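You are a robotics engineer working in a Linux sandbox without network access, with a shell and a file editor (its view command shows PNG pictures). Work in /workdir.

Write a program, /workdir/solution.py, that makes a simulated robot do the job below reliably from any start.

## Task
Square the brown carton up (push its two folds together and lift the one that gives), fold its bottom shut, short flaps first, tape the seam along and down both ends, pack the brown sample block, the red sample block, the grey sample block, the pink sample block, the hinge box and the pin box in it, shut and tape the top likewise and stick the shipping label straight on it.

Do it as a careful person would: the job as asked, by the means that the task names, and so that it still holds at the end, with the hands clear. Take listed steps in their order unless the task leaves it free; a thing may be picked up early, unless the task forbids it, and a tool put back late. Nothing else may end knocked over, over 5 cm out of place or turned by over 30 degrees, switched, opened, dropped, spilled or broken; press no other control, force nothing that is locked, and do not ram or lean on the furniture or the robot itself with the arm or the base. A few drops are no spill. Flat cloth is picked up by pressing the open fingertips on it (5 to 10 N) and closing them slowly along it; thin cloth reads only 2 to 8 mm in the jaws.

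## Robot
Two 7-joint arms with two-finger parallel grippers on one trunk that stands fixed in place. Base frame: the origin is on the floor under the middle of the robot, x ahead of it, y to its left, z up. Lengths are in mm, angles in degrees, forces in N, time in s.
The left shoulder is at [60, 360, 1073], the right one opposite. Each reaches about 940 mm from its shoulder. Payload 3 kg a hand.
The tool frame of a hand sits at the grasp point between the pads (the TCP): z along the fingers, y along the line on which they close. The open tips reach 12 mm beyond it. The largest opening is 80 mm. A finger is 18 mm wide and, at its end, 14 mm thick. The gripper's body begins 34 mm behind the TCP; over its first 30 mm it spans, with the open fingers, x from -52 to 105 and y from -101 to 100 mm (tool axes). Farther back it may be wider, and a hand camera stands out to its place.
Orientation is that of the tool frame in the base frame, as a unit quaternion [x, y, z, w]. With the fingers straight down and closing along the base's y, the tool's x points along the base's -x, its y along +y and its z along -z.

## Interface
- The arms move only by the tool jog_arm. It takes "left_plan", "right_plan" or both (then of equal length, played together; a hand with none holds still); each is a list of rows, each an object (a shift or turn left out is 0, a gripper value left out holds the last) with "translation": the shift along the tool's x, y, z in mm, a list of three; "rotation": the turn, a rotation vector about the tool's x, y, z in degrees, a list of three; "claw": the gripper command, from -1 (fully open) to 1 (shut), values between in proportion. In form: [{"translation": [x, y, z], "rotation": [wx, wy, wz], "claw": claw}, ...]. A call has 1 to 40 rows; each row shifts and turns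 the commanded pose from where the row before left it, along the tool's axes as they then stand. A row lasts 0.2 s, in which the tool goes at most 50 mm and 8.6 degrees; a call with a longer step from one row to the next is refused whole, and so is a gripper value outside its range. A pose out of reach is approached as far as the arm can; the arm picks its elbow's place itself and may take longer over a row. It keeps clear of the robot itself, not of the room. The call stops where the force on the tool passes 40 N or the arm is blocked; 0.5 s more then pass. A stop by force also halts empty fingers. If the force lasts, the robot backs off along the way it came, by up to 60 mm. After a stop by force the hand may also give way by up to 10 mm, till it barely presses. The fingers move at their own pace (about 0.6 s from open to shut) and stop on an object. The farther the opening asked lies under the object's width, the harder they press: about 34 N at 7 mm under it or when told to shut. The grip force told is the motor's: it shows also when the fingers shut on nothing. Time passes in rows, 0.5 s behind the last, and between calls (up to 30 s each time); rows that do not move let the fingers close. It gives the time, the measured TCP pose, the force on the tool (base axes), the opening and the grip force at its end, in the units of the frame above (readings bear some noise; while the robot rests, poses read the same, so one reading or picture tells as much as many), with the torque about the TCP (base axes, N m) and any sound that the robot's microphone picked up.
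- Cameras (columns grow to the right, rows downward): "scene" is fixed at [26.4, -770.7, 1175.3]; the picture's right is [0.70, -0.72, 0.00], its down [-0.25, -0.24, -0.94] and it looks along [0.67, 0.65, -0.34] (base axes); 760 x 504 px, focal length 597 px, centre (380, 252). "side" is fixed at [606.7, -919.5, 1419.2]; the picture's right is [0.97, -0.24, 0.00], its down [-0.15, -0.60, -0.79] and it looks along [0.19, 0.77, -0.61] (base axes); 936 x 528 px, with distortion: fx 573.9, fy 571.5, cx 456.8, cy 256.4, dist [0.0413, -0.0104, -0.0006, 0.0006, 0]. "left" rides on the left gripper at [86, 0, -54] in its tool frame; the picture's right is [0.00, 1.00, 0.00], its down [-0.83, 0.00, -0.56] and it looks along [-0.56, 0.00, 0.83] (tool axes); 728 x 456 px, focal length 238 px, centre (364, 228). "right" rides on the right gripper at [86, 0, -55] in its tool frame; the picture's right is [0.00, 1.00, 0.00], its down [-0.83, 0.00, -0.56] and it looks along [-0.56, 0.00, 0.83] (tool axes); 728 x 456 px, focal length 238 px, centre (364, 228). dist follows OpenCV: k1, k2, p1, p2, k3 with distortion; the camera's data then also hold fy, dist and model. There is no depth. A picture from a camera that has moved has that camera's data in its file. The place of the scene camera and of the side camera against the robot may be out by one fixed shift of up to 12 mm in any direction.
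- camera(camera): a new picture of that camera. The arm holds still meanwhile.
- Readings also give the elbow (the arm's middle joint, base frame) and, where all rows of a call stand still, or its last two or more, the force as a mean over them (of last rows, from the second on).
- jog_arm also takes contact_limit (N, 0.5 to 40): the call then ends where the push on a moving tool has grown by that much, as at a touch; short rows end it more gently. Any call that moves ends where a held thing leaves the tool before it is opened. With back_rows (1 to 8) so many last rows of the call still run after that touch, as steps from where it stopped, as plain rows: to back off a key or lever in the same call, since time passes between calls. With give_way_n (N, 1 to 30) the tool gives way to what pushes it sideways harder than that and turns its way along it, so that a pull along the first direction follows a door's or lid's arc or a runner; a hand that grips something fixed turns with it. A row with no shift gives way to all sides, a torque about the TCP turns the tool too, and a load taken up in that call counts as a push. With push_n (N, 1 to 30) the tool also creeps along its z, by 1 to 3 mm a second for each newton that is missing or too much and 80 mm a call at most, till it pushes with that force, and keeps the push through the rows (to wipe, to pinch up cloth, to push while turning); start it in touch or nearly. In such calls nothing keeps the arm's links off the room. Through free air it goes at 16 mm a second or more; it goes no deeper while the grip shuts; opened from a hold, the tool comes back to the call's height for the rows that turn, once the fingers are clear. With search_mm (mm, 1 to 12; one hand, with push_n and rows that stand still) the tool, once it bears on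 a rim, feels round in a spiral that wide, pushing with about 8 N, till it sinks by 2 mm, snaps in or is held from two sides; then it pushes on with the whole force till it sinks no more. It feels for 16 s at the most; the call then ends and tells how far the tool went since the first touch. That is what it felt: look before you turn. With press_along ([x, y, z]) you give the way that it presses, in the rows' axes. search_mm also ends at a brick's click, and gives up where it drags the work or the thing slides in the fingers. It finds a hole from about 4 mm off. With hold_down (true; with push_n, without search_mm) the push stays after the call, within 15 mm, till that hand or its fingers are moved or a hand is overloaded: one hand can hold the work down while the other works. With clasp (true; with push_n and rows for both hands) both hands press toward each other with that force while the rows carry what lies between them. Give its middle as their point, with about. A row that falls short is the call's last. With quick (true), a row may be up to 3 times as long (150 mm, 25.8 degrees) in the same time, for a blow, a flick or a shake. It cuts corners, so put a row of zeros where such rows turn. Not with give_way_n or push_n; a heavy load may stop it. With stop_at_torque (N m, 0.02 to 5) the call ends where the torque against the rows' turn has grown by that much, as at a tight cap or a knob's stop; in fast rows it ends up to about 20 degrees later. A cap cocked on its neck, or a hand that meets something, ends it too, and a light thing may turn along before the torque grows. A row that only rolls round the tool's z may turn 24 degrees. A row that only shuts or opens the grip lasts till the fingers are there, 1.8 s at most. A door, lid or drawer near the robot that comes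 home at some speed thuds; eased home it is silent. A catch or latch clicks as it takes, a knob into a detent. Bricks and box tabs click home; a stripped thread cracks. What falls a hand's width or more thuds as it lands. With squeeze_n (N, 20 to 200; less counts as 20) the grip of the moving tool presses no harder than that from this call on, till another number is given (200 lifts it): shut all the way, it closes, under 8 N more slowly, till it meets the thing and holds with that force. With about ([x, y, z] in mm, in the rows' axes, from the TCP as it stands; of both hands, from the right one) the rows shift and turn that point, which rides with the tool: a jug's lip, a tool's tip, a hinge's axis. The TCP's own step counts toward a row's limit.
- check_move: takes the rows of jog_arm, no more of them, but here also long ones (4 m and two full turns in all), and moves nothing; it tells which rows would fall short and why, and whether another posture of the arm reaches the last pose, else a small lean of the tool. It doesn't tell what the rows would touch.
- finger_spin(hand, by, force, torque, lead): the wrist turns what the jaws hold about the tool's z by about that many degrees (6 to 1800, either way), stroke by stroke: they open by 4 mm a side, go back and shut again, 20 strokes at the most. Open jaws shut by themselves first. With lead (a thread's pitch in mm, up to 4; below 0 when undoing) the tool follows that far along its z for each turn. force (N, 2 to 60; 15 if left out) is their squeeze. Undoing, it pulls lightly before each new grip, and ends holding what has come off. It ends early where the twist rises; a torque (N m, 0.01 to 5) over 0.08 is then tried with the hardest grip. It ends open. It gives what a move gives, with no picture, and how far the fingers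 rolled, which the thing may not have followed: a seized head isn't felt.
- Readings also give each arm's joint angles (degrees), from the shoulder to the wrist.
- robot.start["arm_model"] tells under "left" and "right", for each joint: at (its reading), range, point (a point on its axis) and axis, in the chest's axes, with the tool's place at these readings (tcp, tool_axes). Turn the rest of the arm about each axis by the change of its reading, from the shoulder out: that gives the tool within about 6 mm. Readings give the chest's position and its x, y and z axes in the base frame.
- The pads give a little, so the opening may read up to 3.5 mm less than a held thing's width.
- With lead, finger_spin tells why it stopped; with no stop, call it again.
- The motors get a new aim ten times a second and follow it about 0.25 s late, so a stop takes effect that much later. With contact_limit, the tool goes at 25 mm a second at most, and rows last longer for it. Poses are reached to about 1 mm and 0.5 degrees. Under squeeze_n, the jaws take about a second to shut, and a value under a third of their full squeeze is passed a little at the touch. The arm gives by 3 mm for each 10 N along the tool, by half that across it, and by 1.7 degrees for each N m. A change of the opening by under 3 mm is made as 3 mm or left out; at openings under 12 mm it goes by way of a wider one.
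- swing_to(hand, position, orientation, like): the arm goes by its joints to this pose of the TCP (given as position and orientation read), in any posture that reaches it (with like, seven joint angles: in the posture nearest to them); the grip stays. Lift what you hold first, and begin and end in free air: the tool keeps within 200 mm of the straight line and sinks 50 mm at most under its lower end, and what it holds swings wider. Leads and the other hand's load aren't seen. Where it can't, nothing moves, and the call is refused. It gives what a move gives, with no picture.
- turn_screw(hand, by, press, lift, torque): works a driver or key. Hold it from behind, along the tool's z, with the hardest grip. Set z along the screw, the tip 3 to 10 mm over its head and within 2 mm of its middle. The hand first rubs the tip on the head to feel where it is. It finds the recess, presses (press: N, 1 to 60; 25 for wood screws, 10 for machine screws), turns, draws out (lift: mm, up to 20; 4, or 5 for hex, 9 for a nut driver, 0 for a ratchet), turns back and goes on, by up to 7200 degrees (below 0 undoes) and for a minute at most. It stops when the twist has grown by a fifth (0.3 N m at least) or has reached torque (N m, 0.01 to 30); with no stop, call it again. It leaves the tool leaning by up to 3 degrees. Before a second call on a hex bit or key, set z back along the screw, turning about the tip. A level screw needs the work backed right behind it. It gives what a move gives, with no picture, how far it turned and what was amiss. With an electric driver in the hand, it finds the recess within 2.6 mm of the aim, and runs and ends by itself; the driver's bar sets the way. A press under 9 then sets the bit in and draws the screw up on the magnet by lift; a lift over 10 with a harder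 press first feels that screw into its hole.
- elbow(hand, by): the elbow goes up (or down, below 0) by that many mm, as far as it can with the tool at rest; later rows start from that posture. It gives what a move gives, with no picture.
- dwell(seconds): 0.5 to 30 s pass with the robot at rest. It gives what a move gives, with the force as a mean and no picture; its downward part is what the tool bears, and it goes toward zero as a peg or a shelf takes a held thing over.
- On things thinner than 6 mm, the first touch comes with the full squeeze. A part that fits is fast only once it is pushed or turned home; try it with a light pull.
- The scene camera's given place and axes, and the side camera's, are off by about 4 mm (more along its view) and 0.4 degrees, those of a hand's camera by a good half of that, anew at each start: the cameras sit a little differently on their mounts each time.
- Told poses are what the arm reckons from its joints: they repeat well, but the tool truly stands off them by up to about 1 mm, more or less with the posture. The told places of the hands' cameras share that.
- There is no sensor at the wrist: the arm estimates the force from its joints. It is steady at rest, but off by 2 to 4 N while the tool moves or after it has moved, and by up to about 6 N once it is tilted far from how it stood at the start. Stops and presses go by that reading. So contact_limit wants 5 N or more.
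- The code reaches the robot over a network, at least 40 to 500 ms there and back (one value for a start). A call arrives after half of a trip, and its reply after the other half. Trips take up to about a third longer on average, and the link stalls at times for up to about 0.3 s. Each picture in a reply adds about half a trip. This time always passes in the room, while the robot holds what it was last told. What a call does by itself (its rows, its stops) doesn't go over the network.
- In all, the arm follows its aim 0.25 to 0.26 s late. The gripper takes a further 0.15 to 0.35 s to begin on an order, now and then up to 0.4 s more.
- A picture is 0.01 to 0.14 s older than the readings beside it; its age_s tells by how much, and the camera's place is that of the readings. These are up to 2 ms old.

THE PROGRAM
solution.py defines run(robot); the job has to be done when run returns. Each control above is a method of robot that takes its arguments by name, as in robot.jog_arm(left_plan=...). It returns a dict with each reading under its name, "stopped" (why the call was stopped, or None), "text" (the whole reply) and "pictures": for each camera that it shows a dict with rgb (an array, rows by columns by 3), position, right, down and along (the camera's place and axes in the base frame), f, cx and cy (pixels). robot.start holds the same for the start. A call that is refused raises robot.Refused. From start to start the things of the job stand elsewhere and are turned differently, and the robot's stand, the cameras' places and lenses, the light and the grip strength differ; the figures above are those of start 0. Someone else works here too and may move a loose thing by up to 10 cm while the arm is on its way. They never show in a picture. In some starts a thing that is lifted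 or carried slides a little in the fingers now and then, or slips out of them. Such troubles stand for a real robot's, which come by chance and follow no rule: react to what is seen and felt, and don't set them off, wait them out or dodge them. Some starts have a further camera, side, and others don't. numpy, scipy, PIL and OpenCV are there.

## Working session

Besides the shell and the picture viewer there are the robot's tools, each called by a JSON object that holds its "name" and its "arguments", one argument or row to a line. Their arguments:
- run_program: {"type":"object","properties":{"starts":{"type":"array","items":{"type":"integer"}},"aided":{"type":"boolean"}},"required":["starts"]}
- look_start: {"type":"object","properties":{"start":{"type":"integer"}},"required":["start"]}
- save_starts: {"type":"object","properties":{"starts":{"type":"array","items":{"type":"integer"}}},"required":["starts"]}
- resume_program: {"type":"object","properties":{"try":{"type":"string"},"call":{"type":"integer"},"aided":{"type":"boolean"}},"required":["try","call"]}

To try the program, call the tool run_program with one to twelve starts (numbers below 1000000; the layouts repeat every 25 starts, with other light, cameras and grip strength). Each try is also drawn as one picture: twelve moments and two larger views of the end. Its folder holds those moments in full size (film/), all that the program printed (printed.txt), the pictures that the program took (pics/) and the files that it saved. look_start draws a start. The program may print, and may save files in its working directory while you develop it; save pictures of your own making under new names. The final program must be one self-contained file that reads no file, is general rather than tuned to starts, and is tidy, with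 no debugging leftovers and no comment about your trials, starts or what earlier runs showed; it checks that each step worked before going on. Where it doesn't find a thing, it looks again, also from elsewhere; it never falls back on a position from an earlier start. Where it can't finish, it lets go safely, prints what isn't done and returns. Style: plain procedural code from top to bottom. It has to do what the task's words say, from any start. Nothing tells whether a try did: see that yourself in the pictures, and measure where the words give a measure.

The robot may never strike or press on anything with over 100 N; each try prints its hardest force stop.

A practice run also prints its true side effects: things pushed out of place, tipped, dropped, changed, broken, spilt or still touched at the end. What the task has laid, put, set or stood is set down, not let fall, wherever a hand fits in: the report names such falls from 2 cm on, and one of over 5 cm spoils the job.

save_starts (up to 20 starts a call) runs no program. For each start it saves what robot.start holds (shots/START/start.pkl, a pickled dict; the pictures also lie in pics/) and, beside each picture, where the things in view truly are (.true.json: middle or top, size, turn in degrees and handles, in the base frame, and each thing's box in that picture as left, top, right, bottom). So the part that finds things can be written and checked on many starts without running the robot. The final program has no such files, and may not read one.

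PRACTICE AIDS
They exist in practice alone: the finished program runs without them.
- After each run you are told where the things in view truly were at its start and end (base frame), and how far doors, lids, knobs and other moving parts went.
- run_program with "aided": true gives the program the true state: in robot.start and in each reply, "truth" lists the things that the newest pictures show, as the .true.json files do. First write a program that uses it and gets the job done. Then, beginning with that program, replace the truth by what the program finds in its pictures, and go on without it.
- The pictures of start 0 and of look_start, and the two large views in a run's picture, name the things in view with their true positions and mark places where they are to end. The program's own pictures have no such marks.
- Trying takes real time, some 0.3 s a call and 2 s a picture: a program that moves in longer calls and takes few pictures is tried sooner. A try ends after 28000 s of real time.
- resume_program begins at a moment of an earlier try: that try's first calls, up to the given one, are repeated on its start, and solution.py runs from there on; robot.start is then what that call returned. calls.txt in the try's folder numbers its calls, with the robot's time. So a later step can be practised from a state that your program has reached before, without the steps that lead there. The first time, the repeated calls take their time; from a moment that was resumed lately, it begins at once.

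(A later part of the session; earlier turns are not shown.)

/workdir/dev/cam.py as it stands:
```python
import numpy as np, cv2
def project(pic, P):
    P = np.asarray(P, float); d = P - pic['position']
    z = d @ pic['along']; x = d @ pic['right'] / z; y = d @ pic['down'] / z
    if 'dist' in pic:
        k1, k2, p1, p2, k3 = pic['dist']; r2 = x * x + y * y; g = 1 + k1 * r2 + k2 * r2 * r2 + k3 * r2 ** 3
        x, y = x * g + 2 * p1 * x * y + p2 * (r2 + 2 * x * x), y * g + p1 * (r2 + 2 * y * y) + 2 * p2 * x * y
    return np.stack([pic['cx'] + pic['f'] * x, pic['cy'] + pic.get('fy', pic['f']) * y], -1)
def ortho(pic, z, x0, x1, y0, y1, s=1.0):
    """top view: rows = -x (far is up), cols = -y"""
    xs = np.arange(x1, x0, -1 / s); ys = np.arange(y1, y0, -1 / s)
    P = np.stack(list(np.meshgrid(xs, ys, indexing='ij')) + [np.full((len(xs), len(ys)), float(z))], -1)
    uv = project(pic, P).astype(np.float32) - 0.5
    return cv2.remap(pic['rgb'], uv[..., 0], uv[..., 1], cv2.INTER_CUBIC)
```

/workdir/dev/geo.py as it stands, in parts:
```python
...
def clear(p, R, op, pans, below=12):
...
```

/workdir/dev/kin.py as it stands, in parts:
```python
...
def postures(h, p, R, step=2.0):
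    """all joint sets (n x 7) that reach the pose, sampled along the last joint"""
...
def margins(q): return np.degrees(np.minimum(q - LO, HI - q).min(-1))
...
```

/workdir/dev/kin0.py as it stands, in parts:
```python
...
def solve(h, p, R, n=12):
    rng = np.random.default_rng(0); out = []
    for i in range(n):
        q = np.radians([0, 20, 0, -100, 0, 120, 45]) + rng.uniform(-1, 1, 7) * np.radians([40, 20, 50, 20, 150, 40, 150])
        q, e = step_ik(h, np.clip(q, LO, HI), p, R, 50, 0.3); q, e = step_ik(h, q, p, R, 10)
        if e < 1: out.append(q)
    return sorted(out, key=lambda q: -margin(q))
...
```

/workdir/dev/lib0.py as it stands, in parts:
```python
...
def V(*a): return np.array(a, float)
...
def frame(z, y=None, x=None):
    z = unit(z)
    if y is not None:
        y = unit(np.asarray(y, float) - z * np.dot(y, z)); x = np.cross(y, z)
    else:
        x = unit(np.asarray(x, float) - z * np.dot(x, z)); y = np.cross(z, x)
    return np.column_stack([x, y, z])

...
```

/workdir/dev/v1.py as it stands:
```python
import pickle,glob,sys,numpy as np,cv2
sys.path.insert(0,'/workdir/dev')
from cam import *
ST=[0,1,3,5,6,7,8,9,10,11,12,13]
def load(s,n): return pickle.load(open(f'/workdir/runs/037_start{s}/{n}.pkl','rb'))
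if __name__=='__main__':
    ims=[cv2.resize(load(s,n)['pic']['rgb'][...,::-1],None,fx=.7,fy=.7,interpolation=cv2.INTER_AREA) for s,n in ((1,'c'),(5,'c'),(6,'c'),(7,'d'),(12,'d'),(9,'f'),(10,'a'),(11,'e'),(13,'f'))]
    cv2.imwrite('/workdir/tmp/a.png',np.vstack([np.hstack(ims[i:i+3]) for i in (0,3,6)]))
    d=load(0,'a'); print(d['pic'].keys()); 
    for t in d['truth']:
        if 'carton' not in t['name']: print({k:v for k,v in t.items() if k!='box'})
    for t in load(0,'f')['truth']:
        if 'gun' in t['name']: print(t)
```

View /workdir/tmp/a.png

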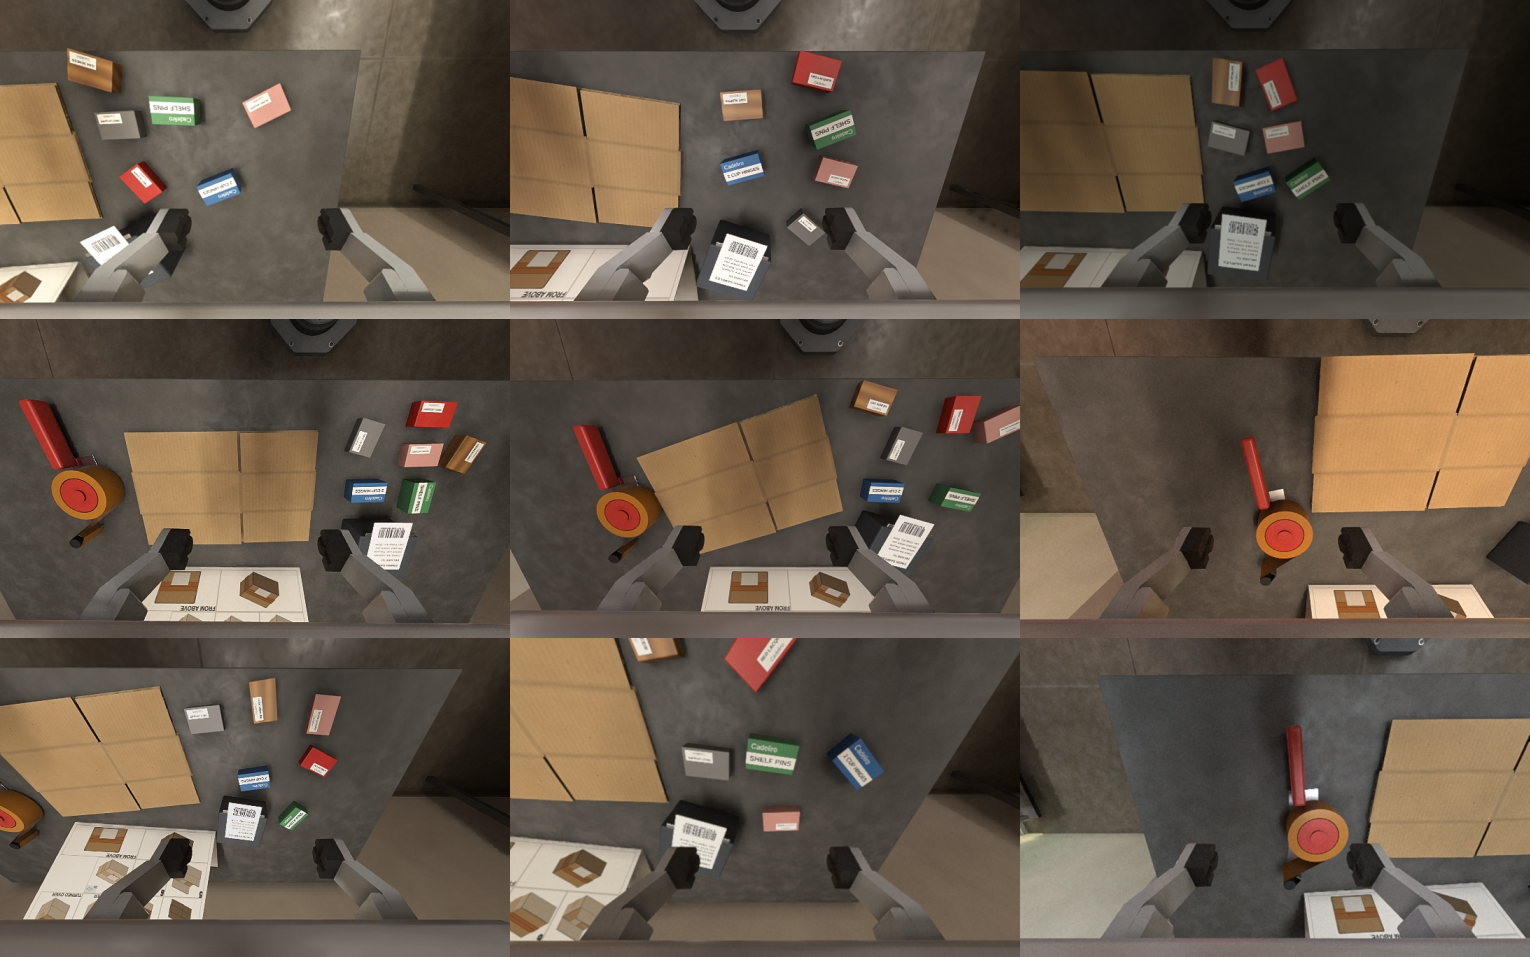

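```bash
cd /workdir && cat > dev/v2.py <<'EOF'
from v1 import *
def rect(pic,c,yaw,z,L,W,s=1.0):
    a=np.radians(yaw); u=np.array([np.cos(a),np.sin(a),0]); v=np.array([-u[1],u[0],0])
    i,j=np.meshgrid(np.arange(-L/2,L/2,1/s)+.5/s,np.arange(W/2,-W/2,-1/s)-.5/s)
    P=np.array([c[0],c[1],z])+i[...,None]*u+j[...,None]*v
    uv=project(pic,P).astype(np.float32)-.5
    return cv2.remap(pic['rgb'],uv[...,0],uv[...,1],cv2.INTER_LINEAR)
def tablecol(pic):
    o=ortho(pic,740,545,880,-800,330,.3).reshape(-1,3).astype(float); o=o[o.min(1)>5]
    l=np.log(o+4); c=l-l.mean(1,keepdims=True); m=np.abs(c).max(1)<.2
    return np.median(o[m],0)
if __name__=='__main__':
    rows=[]
    for s in ST:
        d=load(s,'c'); pic=d['pic']; t0=tablecol(pic); row=[]; o=f'{s:2d} T{t0.astype(int).tolist()}'
        for t in d['truth']:
            if 'block' in t['name'] or ' box' in t['name']:
                r=rect(pic,t['centre'],t['yaw'],t['foot_top_z'][1],100,76,1.2); row.append(r)
                c=np.median(r[22:70,24:96].reshape(-1,3),0) if 'block' in t['name'] else np.median(np.r_[r[22:30,24:96],r[62:70,24:96]].reshape(-1,3),0)
                l=np.log((c+4)/(t0+4)); o+=f' [{l[0]-l[1]:.2f} {l[2]-l[1]:.2f} {l.mean():.2f}]'
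        while len(row)<6: row.append(np.zeros_like(row[0]))
        rows.append(np.hstack(row)); print(o)
    cv2.imwrite('/workdir/tmp/a.png',np.hstack([np.vstack(rows[:6]),np.vstack(rows[6:])])[...,::-1])
EOF
cd dev && python3 v2.py
```

```text
 0 T[70, 66, 60] [0.22 -0.30 0.56] [1.08 -0.12 0.02] [0.00 0.02 0.55] [0.23 -0.01 0.84] [-0.40 0.37 0.43] [-0.45 -0.30 0.32]
 1 T[104, 97, 85] [0.27 -0.39 0.12] [0.88 -0.04 0.13] [0.00 0.01 0.32] [0.24 -0.01 0.63] [-0.38 0.36 0.37] [-0.37 -0.23 0.40]
 3 T[66, 59, 51] [0.21 -0.32 0.54] [0.59 0.00 0.53] [-0.02 0.03 0.60] [0.27 -0.04 0.32] [-0.38 0.36 0.46] [-0.49 -0.34 0.27]
 5 T[83, 77, 72] [0.18 -0.23 0.52] [0.79 -0.03 0.11] [0.00 0.01 0.36] [0.28 -0.04 0.51] [-0.39 0.36 0.33] [-0.43 -0.30 0.01]
 6 T[43, 40, 36] [0.17 -0.24 0.66] [0.80 -0.04 0.36] [-0.03 0.01 0.67] [0.23 -0.03 0.80] [-0.41 0.38 0.48] [-0.48 -0.34 0.25]
 7 T[100, 95, 86] [0.21 -0.28 0.43] [0.52 -0.01 0.56] [-0.01 0.02 0.62] [0.12 -0.01 0.83] [-0.37 0.33 0.49] [-0.40 -0.27 0.42]
 8 T[72, 67, 63] [0.23 -0.32 0.49] [0.96 -0.05 0.13] [0.00 0.02 0.45] [0.27 -0.04 0.68] [-0.32 0.36 0.34] [-0.39 -0.27 0.35]
 9 T[74, 67, 60] [0.20 -0.29 0.54] [0.57 -0.02 0.50] [-0.01 0.01 0.52] [0.24 -0.03 0.61] [-0.43 0.37 0.24] [-0.49 -0.34 0.10]
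10 T[75, 71, 65] [0.24 -0.31 0.39] [1.08 -0.12 -0.21] [-0.00 0.02 0.61] [0.28 -0.04 0.40] [-0.38 0.37 0.30] [-0.40 -0.29 0.10]
11 T[74, 70, 63] [0.24 -0.32 0.53] [0.60 0.00 0.49] [0.01 0.03 0.49] [0.28 -0.01 0.68] [-0.41 0.40 0.22] [-0.39 -0.26 0.38]
12 T[69, 66, 61] [0.25 -0.38 0.48] [0.69 -0.01 0.43] [-0.00 0.02 0.56] [0.26 -0.03 0.69] [-0.40 0.37 0.40] [-0.46 -0.32 0.28]
13 T[90, 89, 88] [0.21 -0.27 0.43] [0.69 -0.02 0.20] [0.00 0.02 0.50] [0.23 -0.02 0.80] [-0.37 0.33 0.18] [-0.44 -0.31 0.20]
```

View /workdir/tmp/a.png

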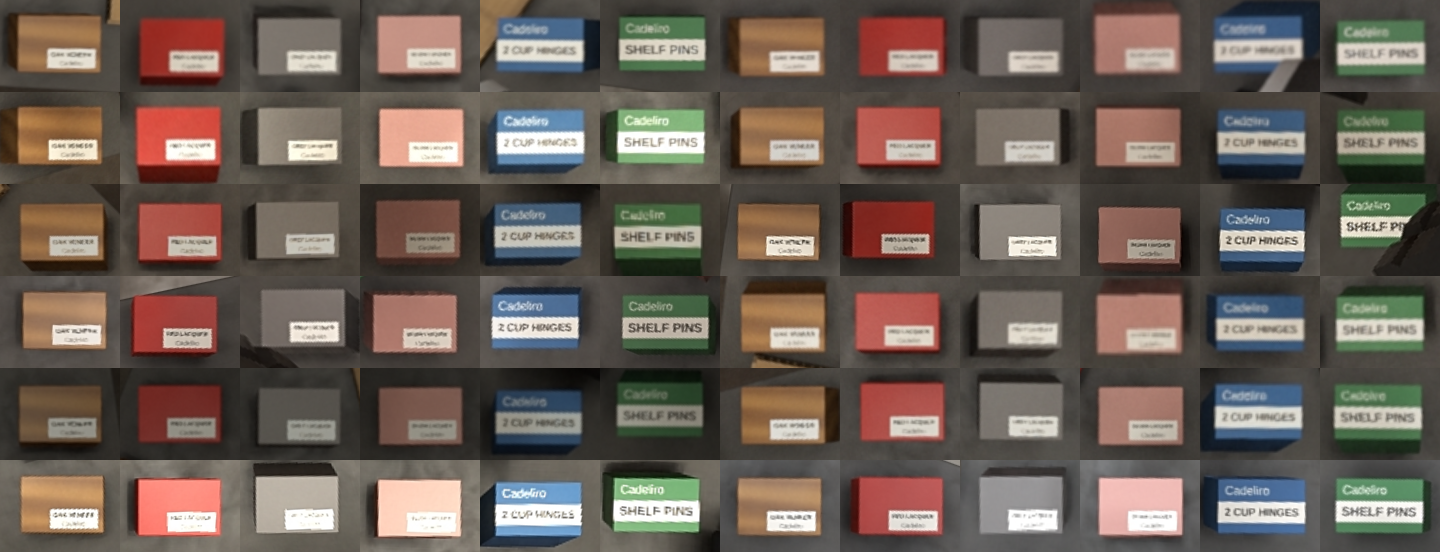

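```bash
cd /workdir && cat > dev/v3.py <<'EOF'
from v1 import *
from scipy.spatial.transform import Rotation as Rot
rows=[]
for s in range(30):
    d=pickle.load(open(f'/workdir/shots/{s}/start.pkl','rb'))
    for h in ('left','right'):
        pic=d['pictures'][h]; p=np.array(d[h+'_position']); R=Rot.from_quat(d[h+'_orientation']).as_matrix()
        if s<8: print(s,h,np.round(R.T@(np.array(pic['position'])-p),1),np.round(R.T@np.array(pic['along']),3),np.round(R.T@np.array(pic['right']),3),pic['f'],pic['cx'],pic['cy'],pic['rgb'].shape,'dist' in pic,d[h+'_opening'])
        elif 'dist' in pic or pic['rgb'].shape!=(456,728,3): print(s,h,'other',pic['rgb'].shape)
        if s<12 and h=='left':
            # rectify onto the tool plane x=9
            y,z=np.meshgrid(np.arange(-75,75,.4),np.arange(22,-40,-.4))
            P=p+np.stack([9+0*y,y,z],-1)@R.T
            uv=project(pic,P).astype(np.float32)-.5
            im=cv2.remap(pic['rgb'],uv[...,0],uv[...,1],cv2.INTER_CUBIC)
            im=(255*(im/255.)**.6).astype(np.uint8)
            for yy in (-54,-40,40,54): im[::4,int((yy+75)/.4)]=(0,255,0)
            for zz in (12,-12): im[int((22-zz)/.4),::4]=(0,255,0)
            rows.append(im)
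cv2.imwrite('/workdir/tmp/a.png',np.vstack([np.hstack(rows[i:i+4]) for i in (0,4,8)])[...,::-1])
EOF
cd dev && python3 v3.py
```

```text
0 left [ 85.9   0.3 -54.1] [-0.561 -0.002  0.828] [-0.     1.     0.002] 237.5 364.0 228.0 (456, 728, 3) False 80.1
0 right [ 85.2  -0.8 -54.1] [-0.561 -0.002  0.828] [-0.001  1.     0.002] 237.5 364.0 228.0 (456, 728, 3) False 80.1
1 left [ 85.8   0.2 -54.1] [-0.563  0.     0.826] [ 0.  1. -0.] 237.5 364.0 228.0 (456, 728, 3) False 80.1
1 right [ 85.3  -0.6 -54. ] [-0.564  0.001  0.826] [0.002 1.    0.   ] 237.5 364.0 228.0 (456, 728, 3) False 80.1
2 left [ 85.7  -0.2 -54.2] [-0.563  0.     0.827] [0.001 1.    0.   ] 237.5 364.0 228.0 (456, 728, 3) False 80.1
2 right [ 86.   -0.5 -54.3] [-0.563  0.     0.827] [0.001 1.    0.   ] 237.5 364.0 228.0 (456, 728, 3) False 80.1
3 left [ 85.9  -0.3 -54.1] [-0.563  0.002  0.826] [ 0.002  1.    -0.001] 237.5 364.0 228.0 (456, 728, 3) False 79.9
3 right [ 84.9   0.5 -54.2] [-0.562  0.001  0.827] [ 0.     1.    -0.001] 237.5 364.0 228.0 (456, 728, 3) False 79.9
4 left [ 85.7  -0.1 -54.2] [-0.562 -0.     0.827] [0.001 1.    0.001] 237.5 364.0 228.0 (456, 728, 3) False 80.0
4 right [ 84.9  -0.6 -53.9] [-0.563 -0.     0.827] [0. 1. 0.] 237.5 364.0 228.0 (456, 728, 3) False 80.0
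5 left [ 85.2   0.1 -54.1] [-0.562  0.     0.827] [-0.     1.    -0.001] 237.5 364.0 228.0 (456, 728, 3) False 80.0
5 right [ 85.9   1.  -54.1] [-0.562  0.001  0.827] [ 0.001  1.    -0.   ] 237.5 364.0 228.0 (456, 728, 3) False 80.0
6 left [ 85.6  -0.2 -54.2] [-0.562  0.001  0.827] [-0.002  1.    -0.002] 237.5 364.0 228.0 (456, 728, 3) False 80.1
6 right [ 85.    0.1 -54. ] [-0.562  0.     0.827] [-0.002  1.    -0.001] 237.5 364.0 228.0 (456, 728, 3) False 80.1
7 left [ 86.   -0.2 -54.1] [-0.563  0.     0.827] [-0.  1. -0.] 237.5 364.0 228.0 (456, 728, 3) False 79.9
7 right [ 84.9   0.  -54. ] [-0.562  0.001  0.827] [-0.     1.    -0.001] 237.5 364.0 228.0 (456, 728, 3) False 79.9
```

View /workdir/tmp/a.png

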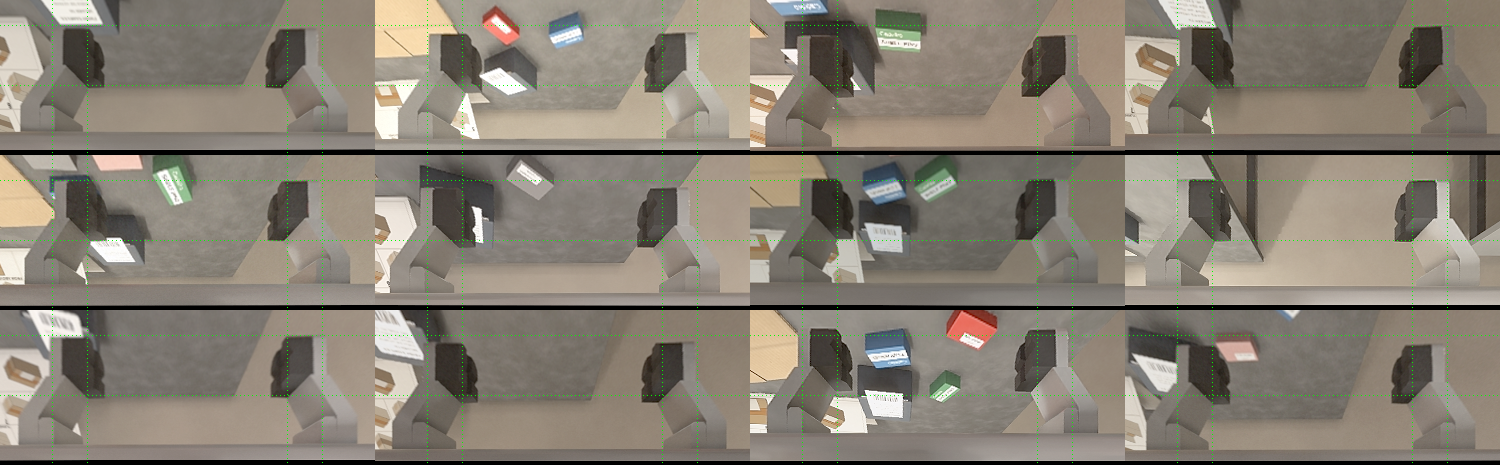

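```bash
mkdir -p /workdir/src && cd /workdir/src && cat > a_base.py <<'EOF'
"""Erects a flat carton, tapes its bottom, packs it, tapes its top and labels it.

Lengths are in mm, angles in degrees. A pose is a pair (position, rotation matrix) in the base frame.
"""
import re

import cv2
import numpy as np
from scipy.spatial.transform import Rotation

X, Y, Z = np.eye(3)
DOWN = np.diag([-1.0, 1.0, -1.0])
HANDS = ("left", "right")
SIDE = {"left": 1, "right": -1}

TABLE = 740.0
TABLE_FRONT = 535.0

state = {}


class Trouble(Exception):
    """A step that could not be done."""


# ---------------------------------------------------------------- geometry

def vec(*values):
    return np.array(values, float)


def unit(v):
    return np.asarray(v, float) / np.linalg.norm(v)


def sin(angle):
    return np.sin(np.radians(angle))


def cos(angle):
    return np.cos(np.radians(angle))


def wrap(angle, period=360):
    return (angle + period / 2) % period - period / 2


def rot(axis, angle):
    return Rotation.from_rotvec(unit(axis) * np.radians(angle)).as_matrix()


def cuboid(low, high):
    return np.array([[x, y, z] for x in (low[0], high[0]) for y in (low[1], high[1]) for z in (low[2], high[2])], float)


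def disc(centre, radius):
    angles = np.arange(0, 360, 12)
    return np.asarray(centre, float) + radius * np.column_stack([cos(angles), sin(angles), 0 * angles])


def placed(parts, x, y, yaw, z=TABLE):
    turn = rot(Z, yaw)
    return [part @ turn.T + vec(x, y, z) for part in parts]

EOF
cat > c_see.py <<'EOF'

# ---------------------------------------------------------------- seeing

def project(pic, points):
    rays = np.asarray(points, float) - pic["position"]
    depth = np.maximum(rays @ pic["along"], 5.0)
    column = pic["cx"] + pic["f"] * (rays @ pic["right"]) / depth
    row = pic["cy"] + pic["f"] * (rays @ pic["down"]) / depth
    return np.stack([column, row], -1) - 0.5


def silhouette(pic, parts, window=None, zoom=1.0):
    """The picture of some convex parts, as a mask over a window (left, top, width, height)."""
    left, top, width, height = window or (0, 0) + pic["rgb"].shape[1::-1]
    mask = np.zeros((round(height * zoom), round(width * zoom)), np.uint8)
    for part in parts:
        corners = (np.clip(project(pic, part), -2000, 3000) - (left, top) + 0.5) * zoom - 0.5
        cv2.fillConvexPoly(mask, cv2.convexHull(np.round(corners * 16).astype(np.int32)), 255, cv2.LINE_8, 4)
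    return mask


def from_above(pic, image, z, area, step):
    """The image laid onto the level plane z; rows run along x and columns along y."""
    xs, ys = np.meshgrid(np.arange(area[0], area[1], step), np.arange(area[2], area[3], step), indexing="ij")
    pixels = project(pic, np.stack([xs, ys, np.full(xs.shape, z)], -1)).astype(np.float32)
    return cv2.remap(image, pixels[..., 0], pixels[..., 1], cv2.INTER_LINEAR)


def prepare(pic, hand, tool, opening):
    """Adds to a hand's picture which pixels are free of the hand, and its colours against the table's."""
    position, turn = tool
    parts = []
    for s in (1, -1):
        parts.append(cuboid((-11, s * (opening / 2 - 3), -14), (11, s * (opening / 2 + 17), 14)))
        parts.append(cuboid((-12, s * (opening / 2 - 3), -36), (12, s * (opening / 2 + 30), -10)))
    parts.append(cuboid((-32, -101, -45), (32, 101, -32)))
    pic = dict(pic, **{key: np.array(pic[key], float) for key in ("position", "right", "down", "along")})
    pic["free"] = (silhouette(pic, [part @ turn.T + position for part in parts]) == 0).astype(np.float32)
    logs = np.log(cv2.GaussianBlur(pic["rgb"].astype(np.float32), (0, 0), 0.6) + 4)
    if (hand, "grey") not in state:
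        area = (TABLE_FRONT + 10, 880, -800, 330)
        samples = from_above(pic, logs, TABLE, area, 4)[from_above(pic, pic["free"], TABLE, area, 4) > 0.99]
        state[hand, "grey"] = np.median(samples[np.ptp(samples, axis=1) < 0.35], axis=0)
    logs = logs - state[hand, "grey"]
    pic["red"], pic["blue"], pic["light"] = logs[..., 0] - logs[..., 1], logs[..., 2] - logs[..., 1], logs.mean(-1)
    return pic


def ramp(values, zero, one):
    return np.clip((values - zero) / (one - zero), 0, 1).astype(np.float32)


def colour_mask(pic, colour):
    """How much each pixel looks like that colour, from 0 to 1."""
    red, blue, light = pic["red"], pic["blue"], pic["light"]
    if colour == "brown":
        return ramp(red - blue, 0.2, 0.42) * ramp(blue, -0.08, -0.18) * ramp(red, -0.05, 0.05) * ramp(red + blue, 0.45, 0.25)
    if colour == "red":
        return ramp(red, 0.25, 0.5) * ramp(red + blue, 0.2, 0.4)
    if colour == "pink":
        return ramp(red + blue, 0.03, 0.12) * ramp(red, 0.55, 0.4) * ramp(red, 0.03, 0.1) * ramp(blue, -0.25, -0.15)
    if colour == "blue":
        return ramp(blue - red, 0.25, 0.5) * ramp(blue, 0.0, 0.15)
    if colour == "green":
        return ramp(-red - blue, 0.2, 0.45)
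    small = cv2.resize(light, None, fx=0.25, fy=0.25, interpolation=cv2.INTER_AREA)
    around = cv2.medianBlur(np.uint8(np.clip(128 + 50 * small, 0, 255)), 55)
    lighter = light - cv2.resize((around.astype(np.float32) - 128) / 50, light.shape[::-1])
    neutral = ramp(np.hypot(red, blue), 0.2, 0.1)
    return neutral * (ramp(lighter, 0.08, 0.3) if colour == "grey" else ramp(lighter, 0.5, 0.8))


def fit(shape, guess, spread, views, blurs=(8, 4, 2, 1)):
    """Bends the parameters of shape till its silhouette covers the masks of views, [(picture, mask), ...].

    Gives the parameters, and the share of the outline that the masks bear out.
    """
    guess, spread = np.array(guess, float), np.array(spread, float)
    values = guess.copy()
    for blur in blurs:
        zoom, frames = min(1.0, 2.0 / blur), []
        for pic, mask in views:
            corners = project(pic, np.vstack(shape(values)))
            low = np.clip(corners.min(0) - 5 * blur - 10, 0, np.subtract(mask.shape[::-1], 16)).astype(int)
            size = (np.clip(corners.max(0) + 5 * blur + 10, low + 16, mask.shape[::-1]).astype(int) - low) // 8 * 8
            crop = np.s_[low[1]:low[1] + size[1], low[0]:low[0] + size[0]]
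            seen, free = (cv2.resize(image[crop], None, fx=zoom, fy=zoom, interpolation=cv2.INTER_AREA)
                          for image in (mask, pic["free"]))
            frames.append((pic, (*low, *size), seen, free))

        def misses(trial):
            parts, out = shape(trial), []
            for pic, window, seen, free in frames:
                drawn = cv2.resize(silhouette(pic, parts, window, 3 * zoom), seen.shape[::-1], interpolation=cv2.INTER_AREA)
                out.append(cv2.GaussianBlur((drawn / np.float32(255) - seen) * free, (0, 0), blur * zoom).ravel())
            return np.concatenate(out)

        size = 0.05 * blur
        for _ in range(8):
            slopes = np.array([misses(values + d) - misses(values - d) for d in np.diag(spread * size)]) / (2 * size)
            weight = 0.5 * np.eye(len(values))
            change = np.linalg.solve(slopes @ slopes.T + weight, weight @ ((guess - values) / spread) - slopes @ misses(values))
            values += change * spread
            if np.abs(change).max() < 0.01 * blur:
                break
    good = total = 0
    for pic, mask in views:
        drawn = cv2.blur(silhouette(pic, shape(values)), (7, 7))
        for band, wanted in (((drawn > 190) & (drawn < 255), mask > 0.5), ((drawn > 0) & (drawn < 65), mask < 0.5)):
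            good += (band * wanted * pic["free"]).sum()
            total += (band * pic["free"]).sum()
    return values, 2 * good / max(total, 60) - 1


def search(layers, area, step, yaws):
    """Where a pattern of rectangles fits best: (score, x, y, yaw).

    layers pairs each picture from above with its rectangles (weight, x0, x1, y0, y1).
    """
    reach = max(np.hypot(np.abs(box[1:3]).max(), np.abs(box[3:]).max()) for _, boxes in layers for box in boxes)
    half = int(reach / step) + 1
    xs, ys = np.mgrid[-half:half + 1, -half:half + 1] * step
    best = (-9.0, 0, 0, 0)
    for yaw in yaws:
        u, v = xs * cos(yaw) + ys * sin(yaw), ys * cos(yaw) - xs * sin(yaw)
        score = 0
        for image, boxes in layers:
            kernel = np.zeros(u.shape, np.float32)
            for weight, x0, x1, y0, y1 in boxes:
                inside = ramp(np.minimum(u - x0, x1 - u), -step / 2, step / 2) * ramp(np.minimum(v - y0, y1 - v), -step / 2, step / 2)
                kernel += weight * inside / inside.sum()
            score = score + cv2.filter2D(image, -1, kernel, borderType=cv2.BORDER_CONSTANT)
        i, j = np.unravel_index(score.argmax(), score.shape)
        best = max(best, (float(score[i, j]), area[0] + i * step, area[2] + j * step, yaw))
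    return best


# ---------------------------------------------------------------- the things of the job

BLOCK, SMALL_BOX = (70, 48, 22), (72, 45, 32)
ITEMS = {"brown sample block": ("brown", BLOCK), "red sample block": ("red", BLOCK),
         "grey sample block": ("grey", BLOCK), "pink sample block": ("pink", BLOCK),
         "hinge box": ("blue", SMALL_BOX), "pin box": ("green", SMALL_BOX)}
WORK_AREA = (500, 1000, -900, 440)


def flat_shape(values):
    """The flat carton by the middle of its outline; its folds run along its x."""
    return placed([cuboid((-50.5, -207, 5), (50.5, 207, 13)), cuboid((-136.5, -204, 2), (136.5, 204, 13))], *values)


def see_flat_carton(pic):
    mask = colour_mask(pic, "brown")
    top = from_above(pic, (2 * mask - 1) * pic["free"], TABLE + 12, WORK_AREA, 6)
    _, *guess = search([(top, [(2, -136, 136, -205, 205), (-1, -156, 156, -225, 225)])], WORK_AREA, 6, range(-45, 46, 5))
    return fit(flat_shape, guess, (10, 10, 3), [(pic, mask)], (4, 2, 1))


def item_shape(name, values):
    """An item by its middle; only the top of the grey one stands out from the table."""
    colour, (length, width, height) = ITEMS[name]
    return placed([cuboid((-length / 2, -width / 2, height if colour == "grey" else 0), (length / 2, width / 2, height))], *values)


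def see_item(pic, name, area=WORK_AREA):
    colour, (length, width, height) = ITEMS[name]
    white = colour_mask(pic, "white")
    mask = colour_mask(pic, colour)
    a, b = length / 2, width / 2
    body, bright = (from_above(pic, image * pic["free"], TABLE + height, area, 3) for image in (mask, pic["light"]))
    if height == BLOCK[2]:
        layers = [(body, [(1, -a, a, -4, b), (1, -a, -9, -b, b), (1, -a, a, -b, b), (-3, -a - 16, a + 16, -b - 16, b + 16)]),
                  (bright, [(1, -8, 30, -18, -5), (-0.5, -a, a, 0, b), (-0.5, -a, -12, -b, b)])]
    else:
        layers = [(body, [(1.5, -a, a, 6, b), (1.5, -a, a, -b, -14), (-3, -a - 16, a + 16, -b - 16, b + 16)]),
                  (bright, [(1, -a, a, -12, 4), (-0.5, -a, a, 6, b), (-0.5, -a, a, -b, -14)])]
    score, *guess = search(layers, area, 3, range(0, 360, 15))
    inside = silhouette(pic, placed([cuboid((-a - 3, -b + 1, height), (a + 3, b - 3, height))], *guess)) / np.float32(255)
    mask = np.maximum(mask, inside * np.maximum(white, ramp(np.hypot(pic["red"], pic["blue"]), 0.3, 0.2) * ramp(pic["light"], 0.1, 0.4)))
    values, quality = fit(lambda values: item_shape(name, values), guess, (8, 8, 12), [(pic, mask)], (2, 1))
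    return values, quality, score


def gun_shape(values):
    """The red parts of the tape gun, by the middle of its handle; x runs toward the roller."""
    return placed([cuboid((-62.5, -11, 13), (62.5, 11, 45)), disc((128.5, 26, 56), 38)], *values)


def see_gun(pic):
    mask = colour_mask(pic, "red")
    area = (500, 1000, -900, -380)
    top = from_above(pic, (2 * mask - 1) * pic["free"], TABLE + 45, area, 4)
    _, *guess = search([(top, [(1, -62, 62, -11, 11), (1, 100, 157, -2, 54), (-1, -80, 62, -35, 35)])], area, 4, range(-90, 91, 6))
    return fit(gun_shape, guess, (8, 8, 4), [(pic, mask)], (4, 2, 1))


def label_shape(values):
    return placed([cuboid((-57, -38, 75), (57, 38, 75))], *values)


def see_label(pic):
    mask = cv2.morphologyEx(colour_mask(pic, "white"), cv2.MORPH_CLOSE, np.ones((5, 5)))
    area = (700, 1050, -300, 300)
    top = from_above(pic, (2 * mask - 1) * pic["free"], TABLE + 75, area, 4)
    _, *guess = search([(top, [(2, -57, 57, -38, 38), (-2, -72, 72, -53, 53)])], area, 4, range(-60, 61, 6))
    inside = silhouette(pic, placed([cuboid((-50, -32, 75), (50, 32, 75))], *guess)) / np.float32(255)
    return fit(label_shape, guess, (8, 8, 6), [(pic, np.maximum(mask, inside))], (2, 1))

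EOF
cd /workdir/dev && cat > v4.py <<'EOF'
import time
from v1 import *
exec(open('/workdir/src/a_base.py').read()); exec(open('/workdir/src/c_see.py').read())
np.set_printoptions(precision=1,suppress=True,linewidth=200)
def get(s,n):
    d=load(s,n); h='left' if n in 'ace' else 'right'; r=d['r']
    return prepare(d['pic'],h,(np.array(r[h+'_position']),Rotation.from_quat(r[h+'_orientation']).as_matrix()),r[h+'_opening']),d['truth']
def alltruth(s):
    o={}
    for n in 'abcdef':
        for t in load(s,n)['truth']:
            if 'centre' in t: o[(t['name'],tuple(t['centre']))]=t
    return list(o.values())
if __name__=='__main__':
  for s in ST:
    state.clear(); P={n:get(s,n)[0] for n in 'abcdef'}; T=alltruth(s); o=f'{s:2d}'
    t=[t for t in T if t['name']=='brown carton'][0]; y=t['yaw']+90; c=vec(*t['centre'][:2],y)+vec(85*sin(y),-85*cos(y),0)
    t0=time.time()
    for n in 'bd':
        v,q=see_flat_carton(P[n]); o+=f' C{v-c} {q:.2f}'
    t=[t for t in T if 'gun' in t['name']][0]; c=vec(*t['handles'][0][:2],t['yaw'])
    for n in 'bf':
        v,q=see_gun(P[n]); o+=f' G{v-c} {q:.2f}'
    t=[t for t in T if 'shipping' in t['name']][0]; c=vec(*t['centre'][:2],t['yaw']+90)
    for n in 'ace':
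        v,q=see_label(P[n]); o+=f' L{v-c} {q:.2f}'
    print(o,f'{time.time()-t0:.1f}s')
EOF
python3 v4.py
```

```text
 0 C[-0.7  1.6 -0. ] 0.48 C[-0.5  2.3 -0.4] 0.41 G[2.5 7.2 1. ] 0.88 G[1.3 3.7 0.6] 0.79 L[ 0.7 -1.7 -0.4] 0.97 L[-1.6 -1.2 -0.4] 0.99 L[-0.3 -1.3 -0.2] 0.99 0.5s
 1 C[ 0.5 -3.2 -0.2] 0.76 C[ 0.3 -3.  -0.4] 0.84 G[ 1.5 -0.9  0.2] 0.94 G[3.2 0.1 0.2] 0.88 L[ 3.7 -1.8 -0.2] 1.00 L[-40.6 102.1 -44.1] 1.00 L[-4.1  6.2 25.3] 0.63 0.6s
 3 C[-0.4  0.1 -0.7] 0.58 C[-0.5  0.9 -0.7] 0.45 G[4.3 2.9 0.5] 0.97 G[2.8 1.6 0.2] 0.94 L[-0.7  1.8  0. ] 0.99 L[-29.2   4.3  65.3] 0.52 L[-1.7  2.   0.4] 0.99 0.5s
 5 C[2.7 4.8 0.3] 0.90 C[3.  3.8 0. ] 0.92 G[8.8 4.5 0.6] 0.97 G[7.3 5.6 0.4] 0.95 L[ 2.6 -6.  -0.2] 0.99 L[ 1.1 -3.3  0.1] 0.99 L[ 1.3 -2.9 -0. ] 0.99 0.5s
 6 C[ 0.2 -0.5 -0.7] 0.53 C[ 0.6 -0.5 -1.1] 0.53 G[1.7 3.9 1. ] 0.94 G[1.6 2.9 0.4] 0.88 L[-4.5  0.6  0. ] 1.00 L[-5.3  1.   0.1] 1.00 L[-3.9 -0.6  0. ] 0.99 0.4s
 7 C[ 5.2  2.  -0.1] 0.66 C[ 4.1  1.4 -0.1] 0.46 G[5.4 5.5 0.9] 0.94 G[5.7 2.9 0.4] 0.86 L[-2.9  1.   0.3] 1.00 L[-37.5   6.  -51.8] 0.66 L[-2.7  0.7  0. ] 0.99 0.5s
 8 C[ 2.  -3.3 -0.3] 0.69 C[ 1.4 -2.2 -0.3] 0.54 G[5.7 0.2 1. ] 0.93 G[ 4.4 -0.5  1. ] 0.81 L[-2.3 -1.7  0.4] 1.00 L[-65.6  46.1  11.4] 0.74 L[-1.5 -0.3  1.1] 0.99 0.5s
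 9 C[ 0.7 -2.4 -0.4] 0.43 C[ 0.8 -1.6 -0.5] 0.36 G[2.7 2.4 0.4] 0.94 G[1.3 1.6 0.2] 0.83 L[ 1.2 -2.5 -0.5] 0.99 L[-36.    5.9  23.5] 0.61 L[ 1.4 -2.2 -0.4] 0.99 0.5s
10 C[ 4.  -7.  -0.1] 0.57 C[ 3.6 -5.1 -0.6] 0.47 G[4.6 0.7 0.4] 0.91 G[ 2.3 -1.8  0.5] 0.79 L[-4.5 -2.3 -0.4] 1.00 L[-5.7 -2.6 -0.3] 0.98 L[-4.7 -3.8 -0.4] 1.00 0.5s
11 C[ 4.1 -0.6 -0.1] 0.53 C[ 3.8  0.4 -0.4] 0.46 G[5.5 4.3 0.6] 0.91 G[4.7 3.8 0.6] 0.78 L[ 2.3 -1.9 -1.5] 1.00 L[-39.7  42.1  -4.9] 1.00 L[ 1.8 -1.1  0.5] 0.99 0.5s
12 C[ 4.2 -3.3  0. ] 0.63 C[ 3.4 -3.4 -0.1] 0.64 G[4.2 5.2 0.9] 0.90 G[1.7 1.2 0.5] 0.78 L[ 2.   0.7 -0.3] 1.00 L[-12.1   5.3   6.3] 0.52 L[2.2 0.9 0.1] 0.99 0.5s
13 C[-1.2  4.7  0.3] 0.78 C[-0.5  5.2  0. ] 0.83 G[2.9 7.  1.2] 0.94 G[2.  6.2 1.3] 0.93 L[ 1.2 -0.3 -0.2] 1.00 L[ 0.4 -0.1 -0.5] 0.99 L[ 1.7 -0.7 -0.5] 0.99 0.5s
```

```bash
cd /workdir/dev && cat > v5.py <<'EOF'
from v4 import *
def over(pic,mask,parts,pad=25,k=2):
    c=project(pic,np.vstack(parts)); lo=np.maximum(c.min(0)-pad,0).astype(int); hi=(c.max(0)+pad).astype(int)
    a=cv2.resize(pic['rgb'],None,fx=k,fy=k,interpolation=cv2.INTER_CUBIC); m=cv2.resize(np.uint8(mask*255),None,fx=k,fy=k)[...,None].repeat(3,2)
    sil=silhouette(pic,parts,None,k); e=(sil>0)&(cv2.erode(sil,np.ones((3,3)))==0)
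    a[e]=(0,255,0); m[e]=(255,0,0)
    return np.hstack([x[lo[1]*k:hi[1]*k,lo[0]*k:hi[0]*k] for x in (a,m)])
def sheet(ims,cols,out='/workdir/tmp/a.png'):
    H=max(i.shape[0] for i in ims); W=max(i.shape[1] for i in ims)
    ims=[cv2.copyMakeBorder(i,0,H-i.shape[0],0,W-i.shape[1],0) for i in ims]
    while len(ims)%cols: ims.append(np.zeros_like(ims[0]))
    cv2.imwrite(out,np.vstack([np.hstack(ims[i:i+cols]) for i in range(0,len(ims),cols)])[...,::-1])
if __name__=='__main__':
    state.clear(); get(9,'b'); p=get(9,'d')[0]; v,q=see_flat_carton(p); a=over(p,colour_mask(p,'brown'),flat_shape(v))
    p=get(9,'f')[0]; v,q=see_gun(p); b=over(p,colour_mask(p,'red'),gun_shape(v),k=3,pad=10)
    sheet([a,b],1)
EOF
python3 v5.py
```

```text
(no output)
```

View /workdir/tmp/a.png

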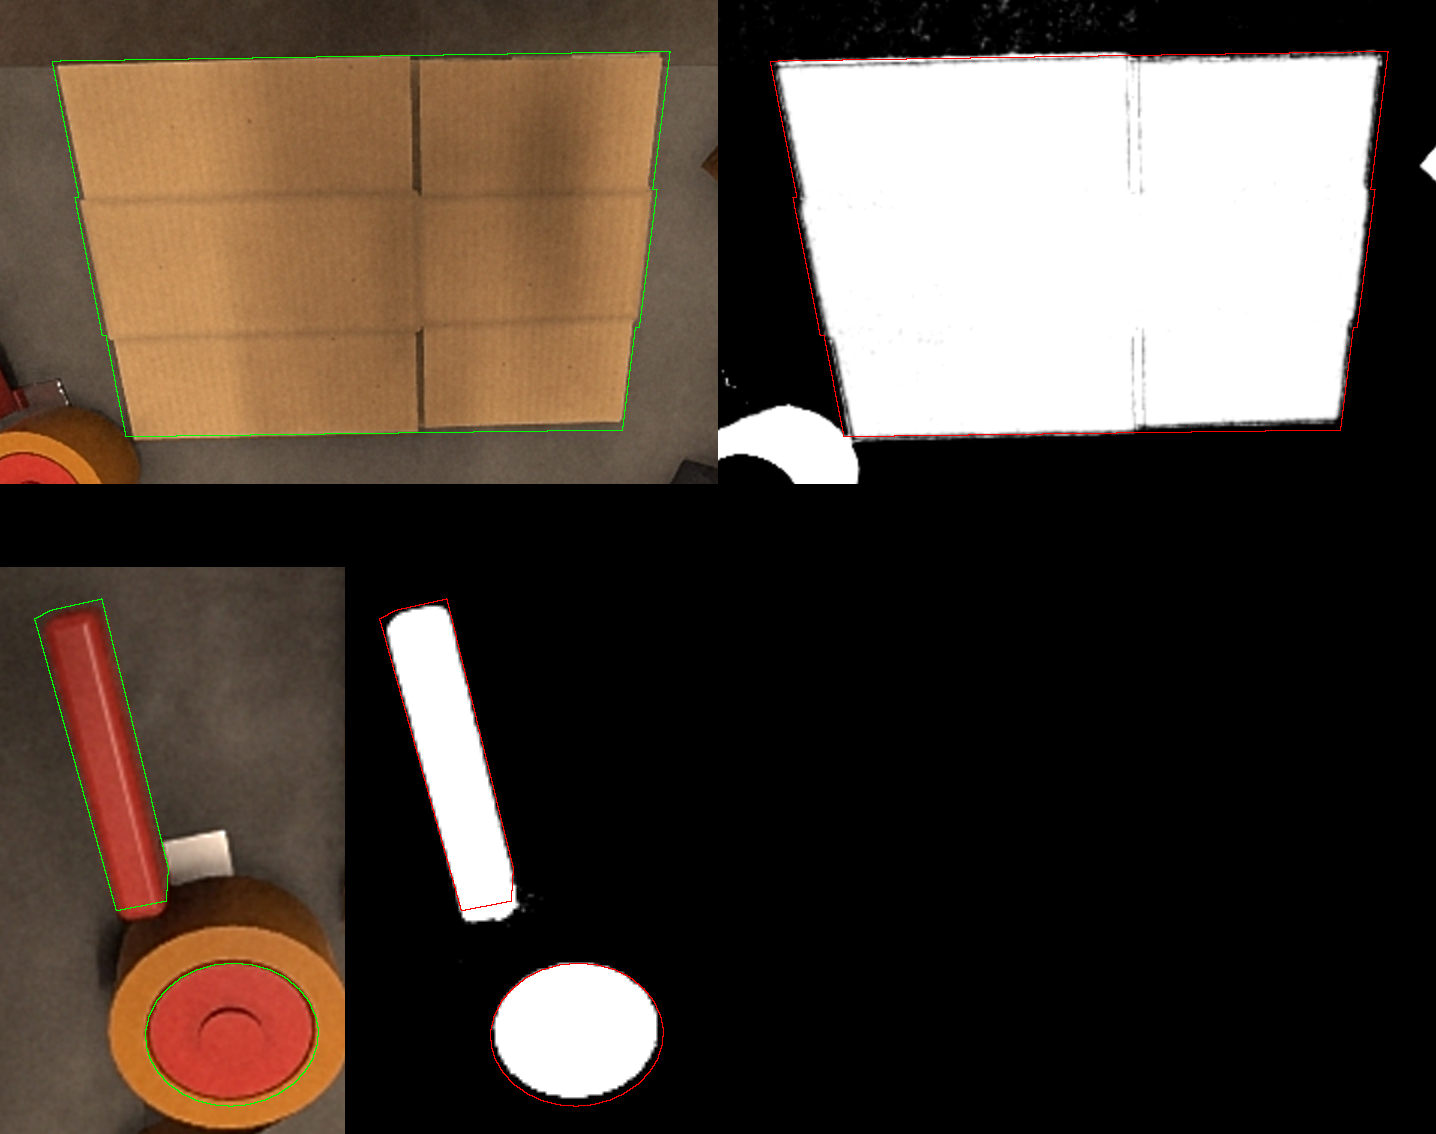

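```bash
cd /workdir
cd dev && cat > t5.py <<'EOF'
from lib0 import *
from kin import *
import v4
def mg(h,p,R):
    q=postures(h,p,R); return margins(q).max() if len(q) else -1
for z in (765,860,965,1010):
    o=[]
    for d in range(760,840,10):
        p=V(60+d*.73,360-d*.683,z); o.append(f"{d}:{mg('left',p,DOWN):.0f}/{mg('left',p,rot(Z,180)@DOWN):.0f}")
    print(z,' '.join(o))
# stand-up start pose
for ex in (535,570,600):
  for ey in (-320,-400):
    o=[]
    for az in (0,20,35):
      for t in (15,25,35):
        o.append(f"{az}/{t}:{mg('right',V(ex,ey,867),rot(Y,t)@rot(Z,az)@frame(X,x=Y)):.0f}")
    print(ex,ey,' '.join(o))
ims=[]
for s in v4.ST:
    p=v4.load(s,'a')['pic']; a=v4.ortho(p,740,480,1000,200,560,.45)
    p=v4.load(s,'f')['pic']; b=v4.ortho(p,740,480,1000,-1050,-700,.45)
    im=np.hstack([a,b]).copy(); im=(255*(im/255.)**.6).astype(np.uint8)
    im[::3,int((560-400)*.45)]=(0,255,0); im[::3,a.shape[1]+int((-700+900)*.45)]=(0,255,0); im[int((1000-535)*.45),::3]=(0,255,0)
    ims.append(im)
cv2.imwrite('/workdir/tmp/a.png',np.vstack([np.hstack(ims[i:i+4]) for i in (0,4,8)])[...,::-1])
EOF
python3 t5.py
```

```text
765 760:36/36 770:34/34 780:30/30 790:26/26 800:18/18 810:-1/-1 820:-1/-1 830:-1/-1
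860 760:46/46 770:44/44 780:41/41 790:37/37 800:32/32 810:-1/-1 820:-1/-1 830:-1/-1
965 760:53/53 770:50/50 780:47/47 790:41/41 800:26/26 810:-1/-1 820:-1/-1 830:-1/-1
1010 760:55/55 770:50/50 780:42/42 790:31/31 800:-1/-1 810:-1/-1 820:-1/-1 830:-1/-1
535 -320 0/15:1 0/25:-1 0/35:6 20/15:15 20/25:12 20/35:18 35/15:30 35/25:32 35/35:33
535 -400 0/15:1 0/25:-1 0/35:6 20/15:27 20/25:26 20/35:28 35/15:30 35/25:32 35/35:32
570 -320 0/15:-1 0/25:-1 0/35:8 20/15:14 20/25:12 20/35:19 35/15:35 35/25:36 35/35:38
570 -400 0/15:-1 0/25:-1 0/35:8 20/15:28 20/25:27 20/35:32 35/15:35 35/25:37 35/35:37
600 -320 0/15:-1 0/25:-1 0/35:9 20/15:13 20/25:13 20/35:21 35/15:39 35/25:39 35/35:42
600 -400 0/15:-1 0/25:-1 0/35:9 20/15:27 20/25:26 20/35:33 35/15:39 35/25:41 35/35:41
```

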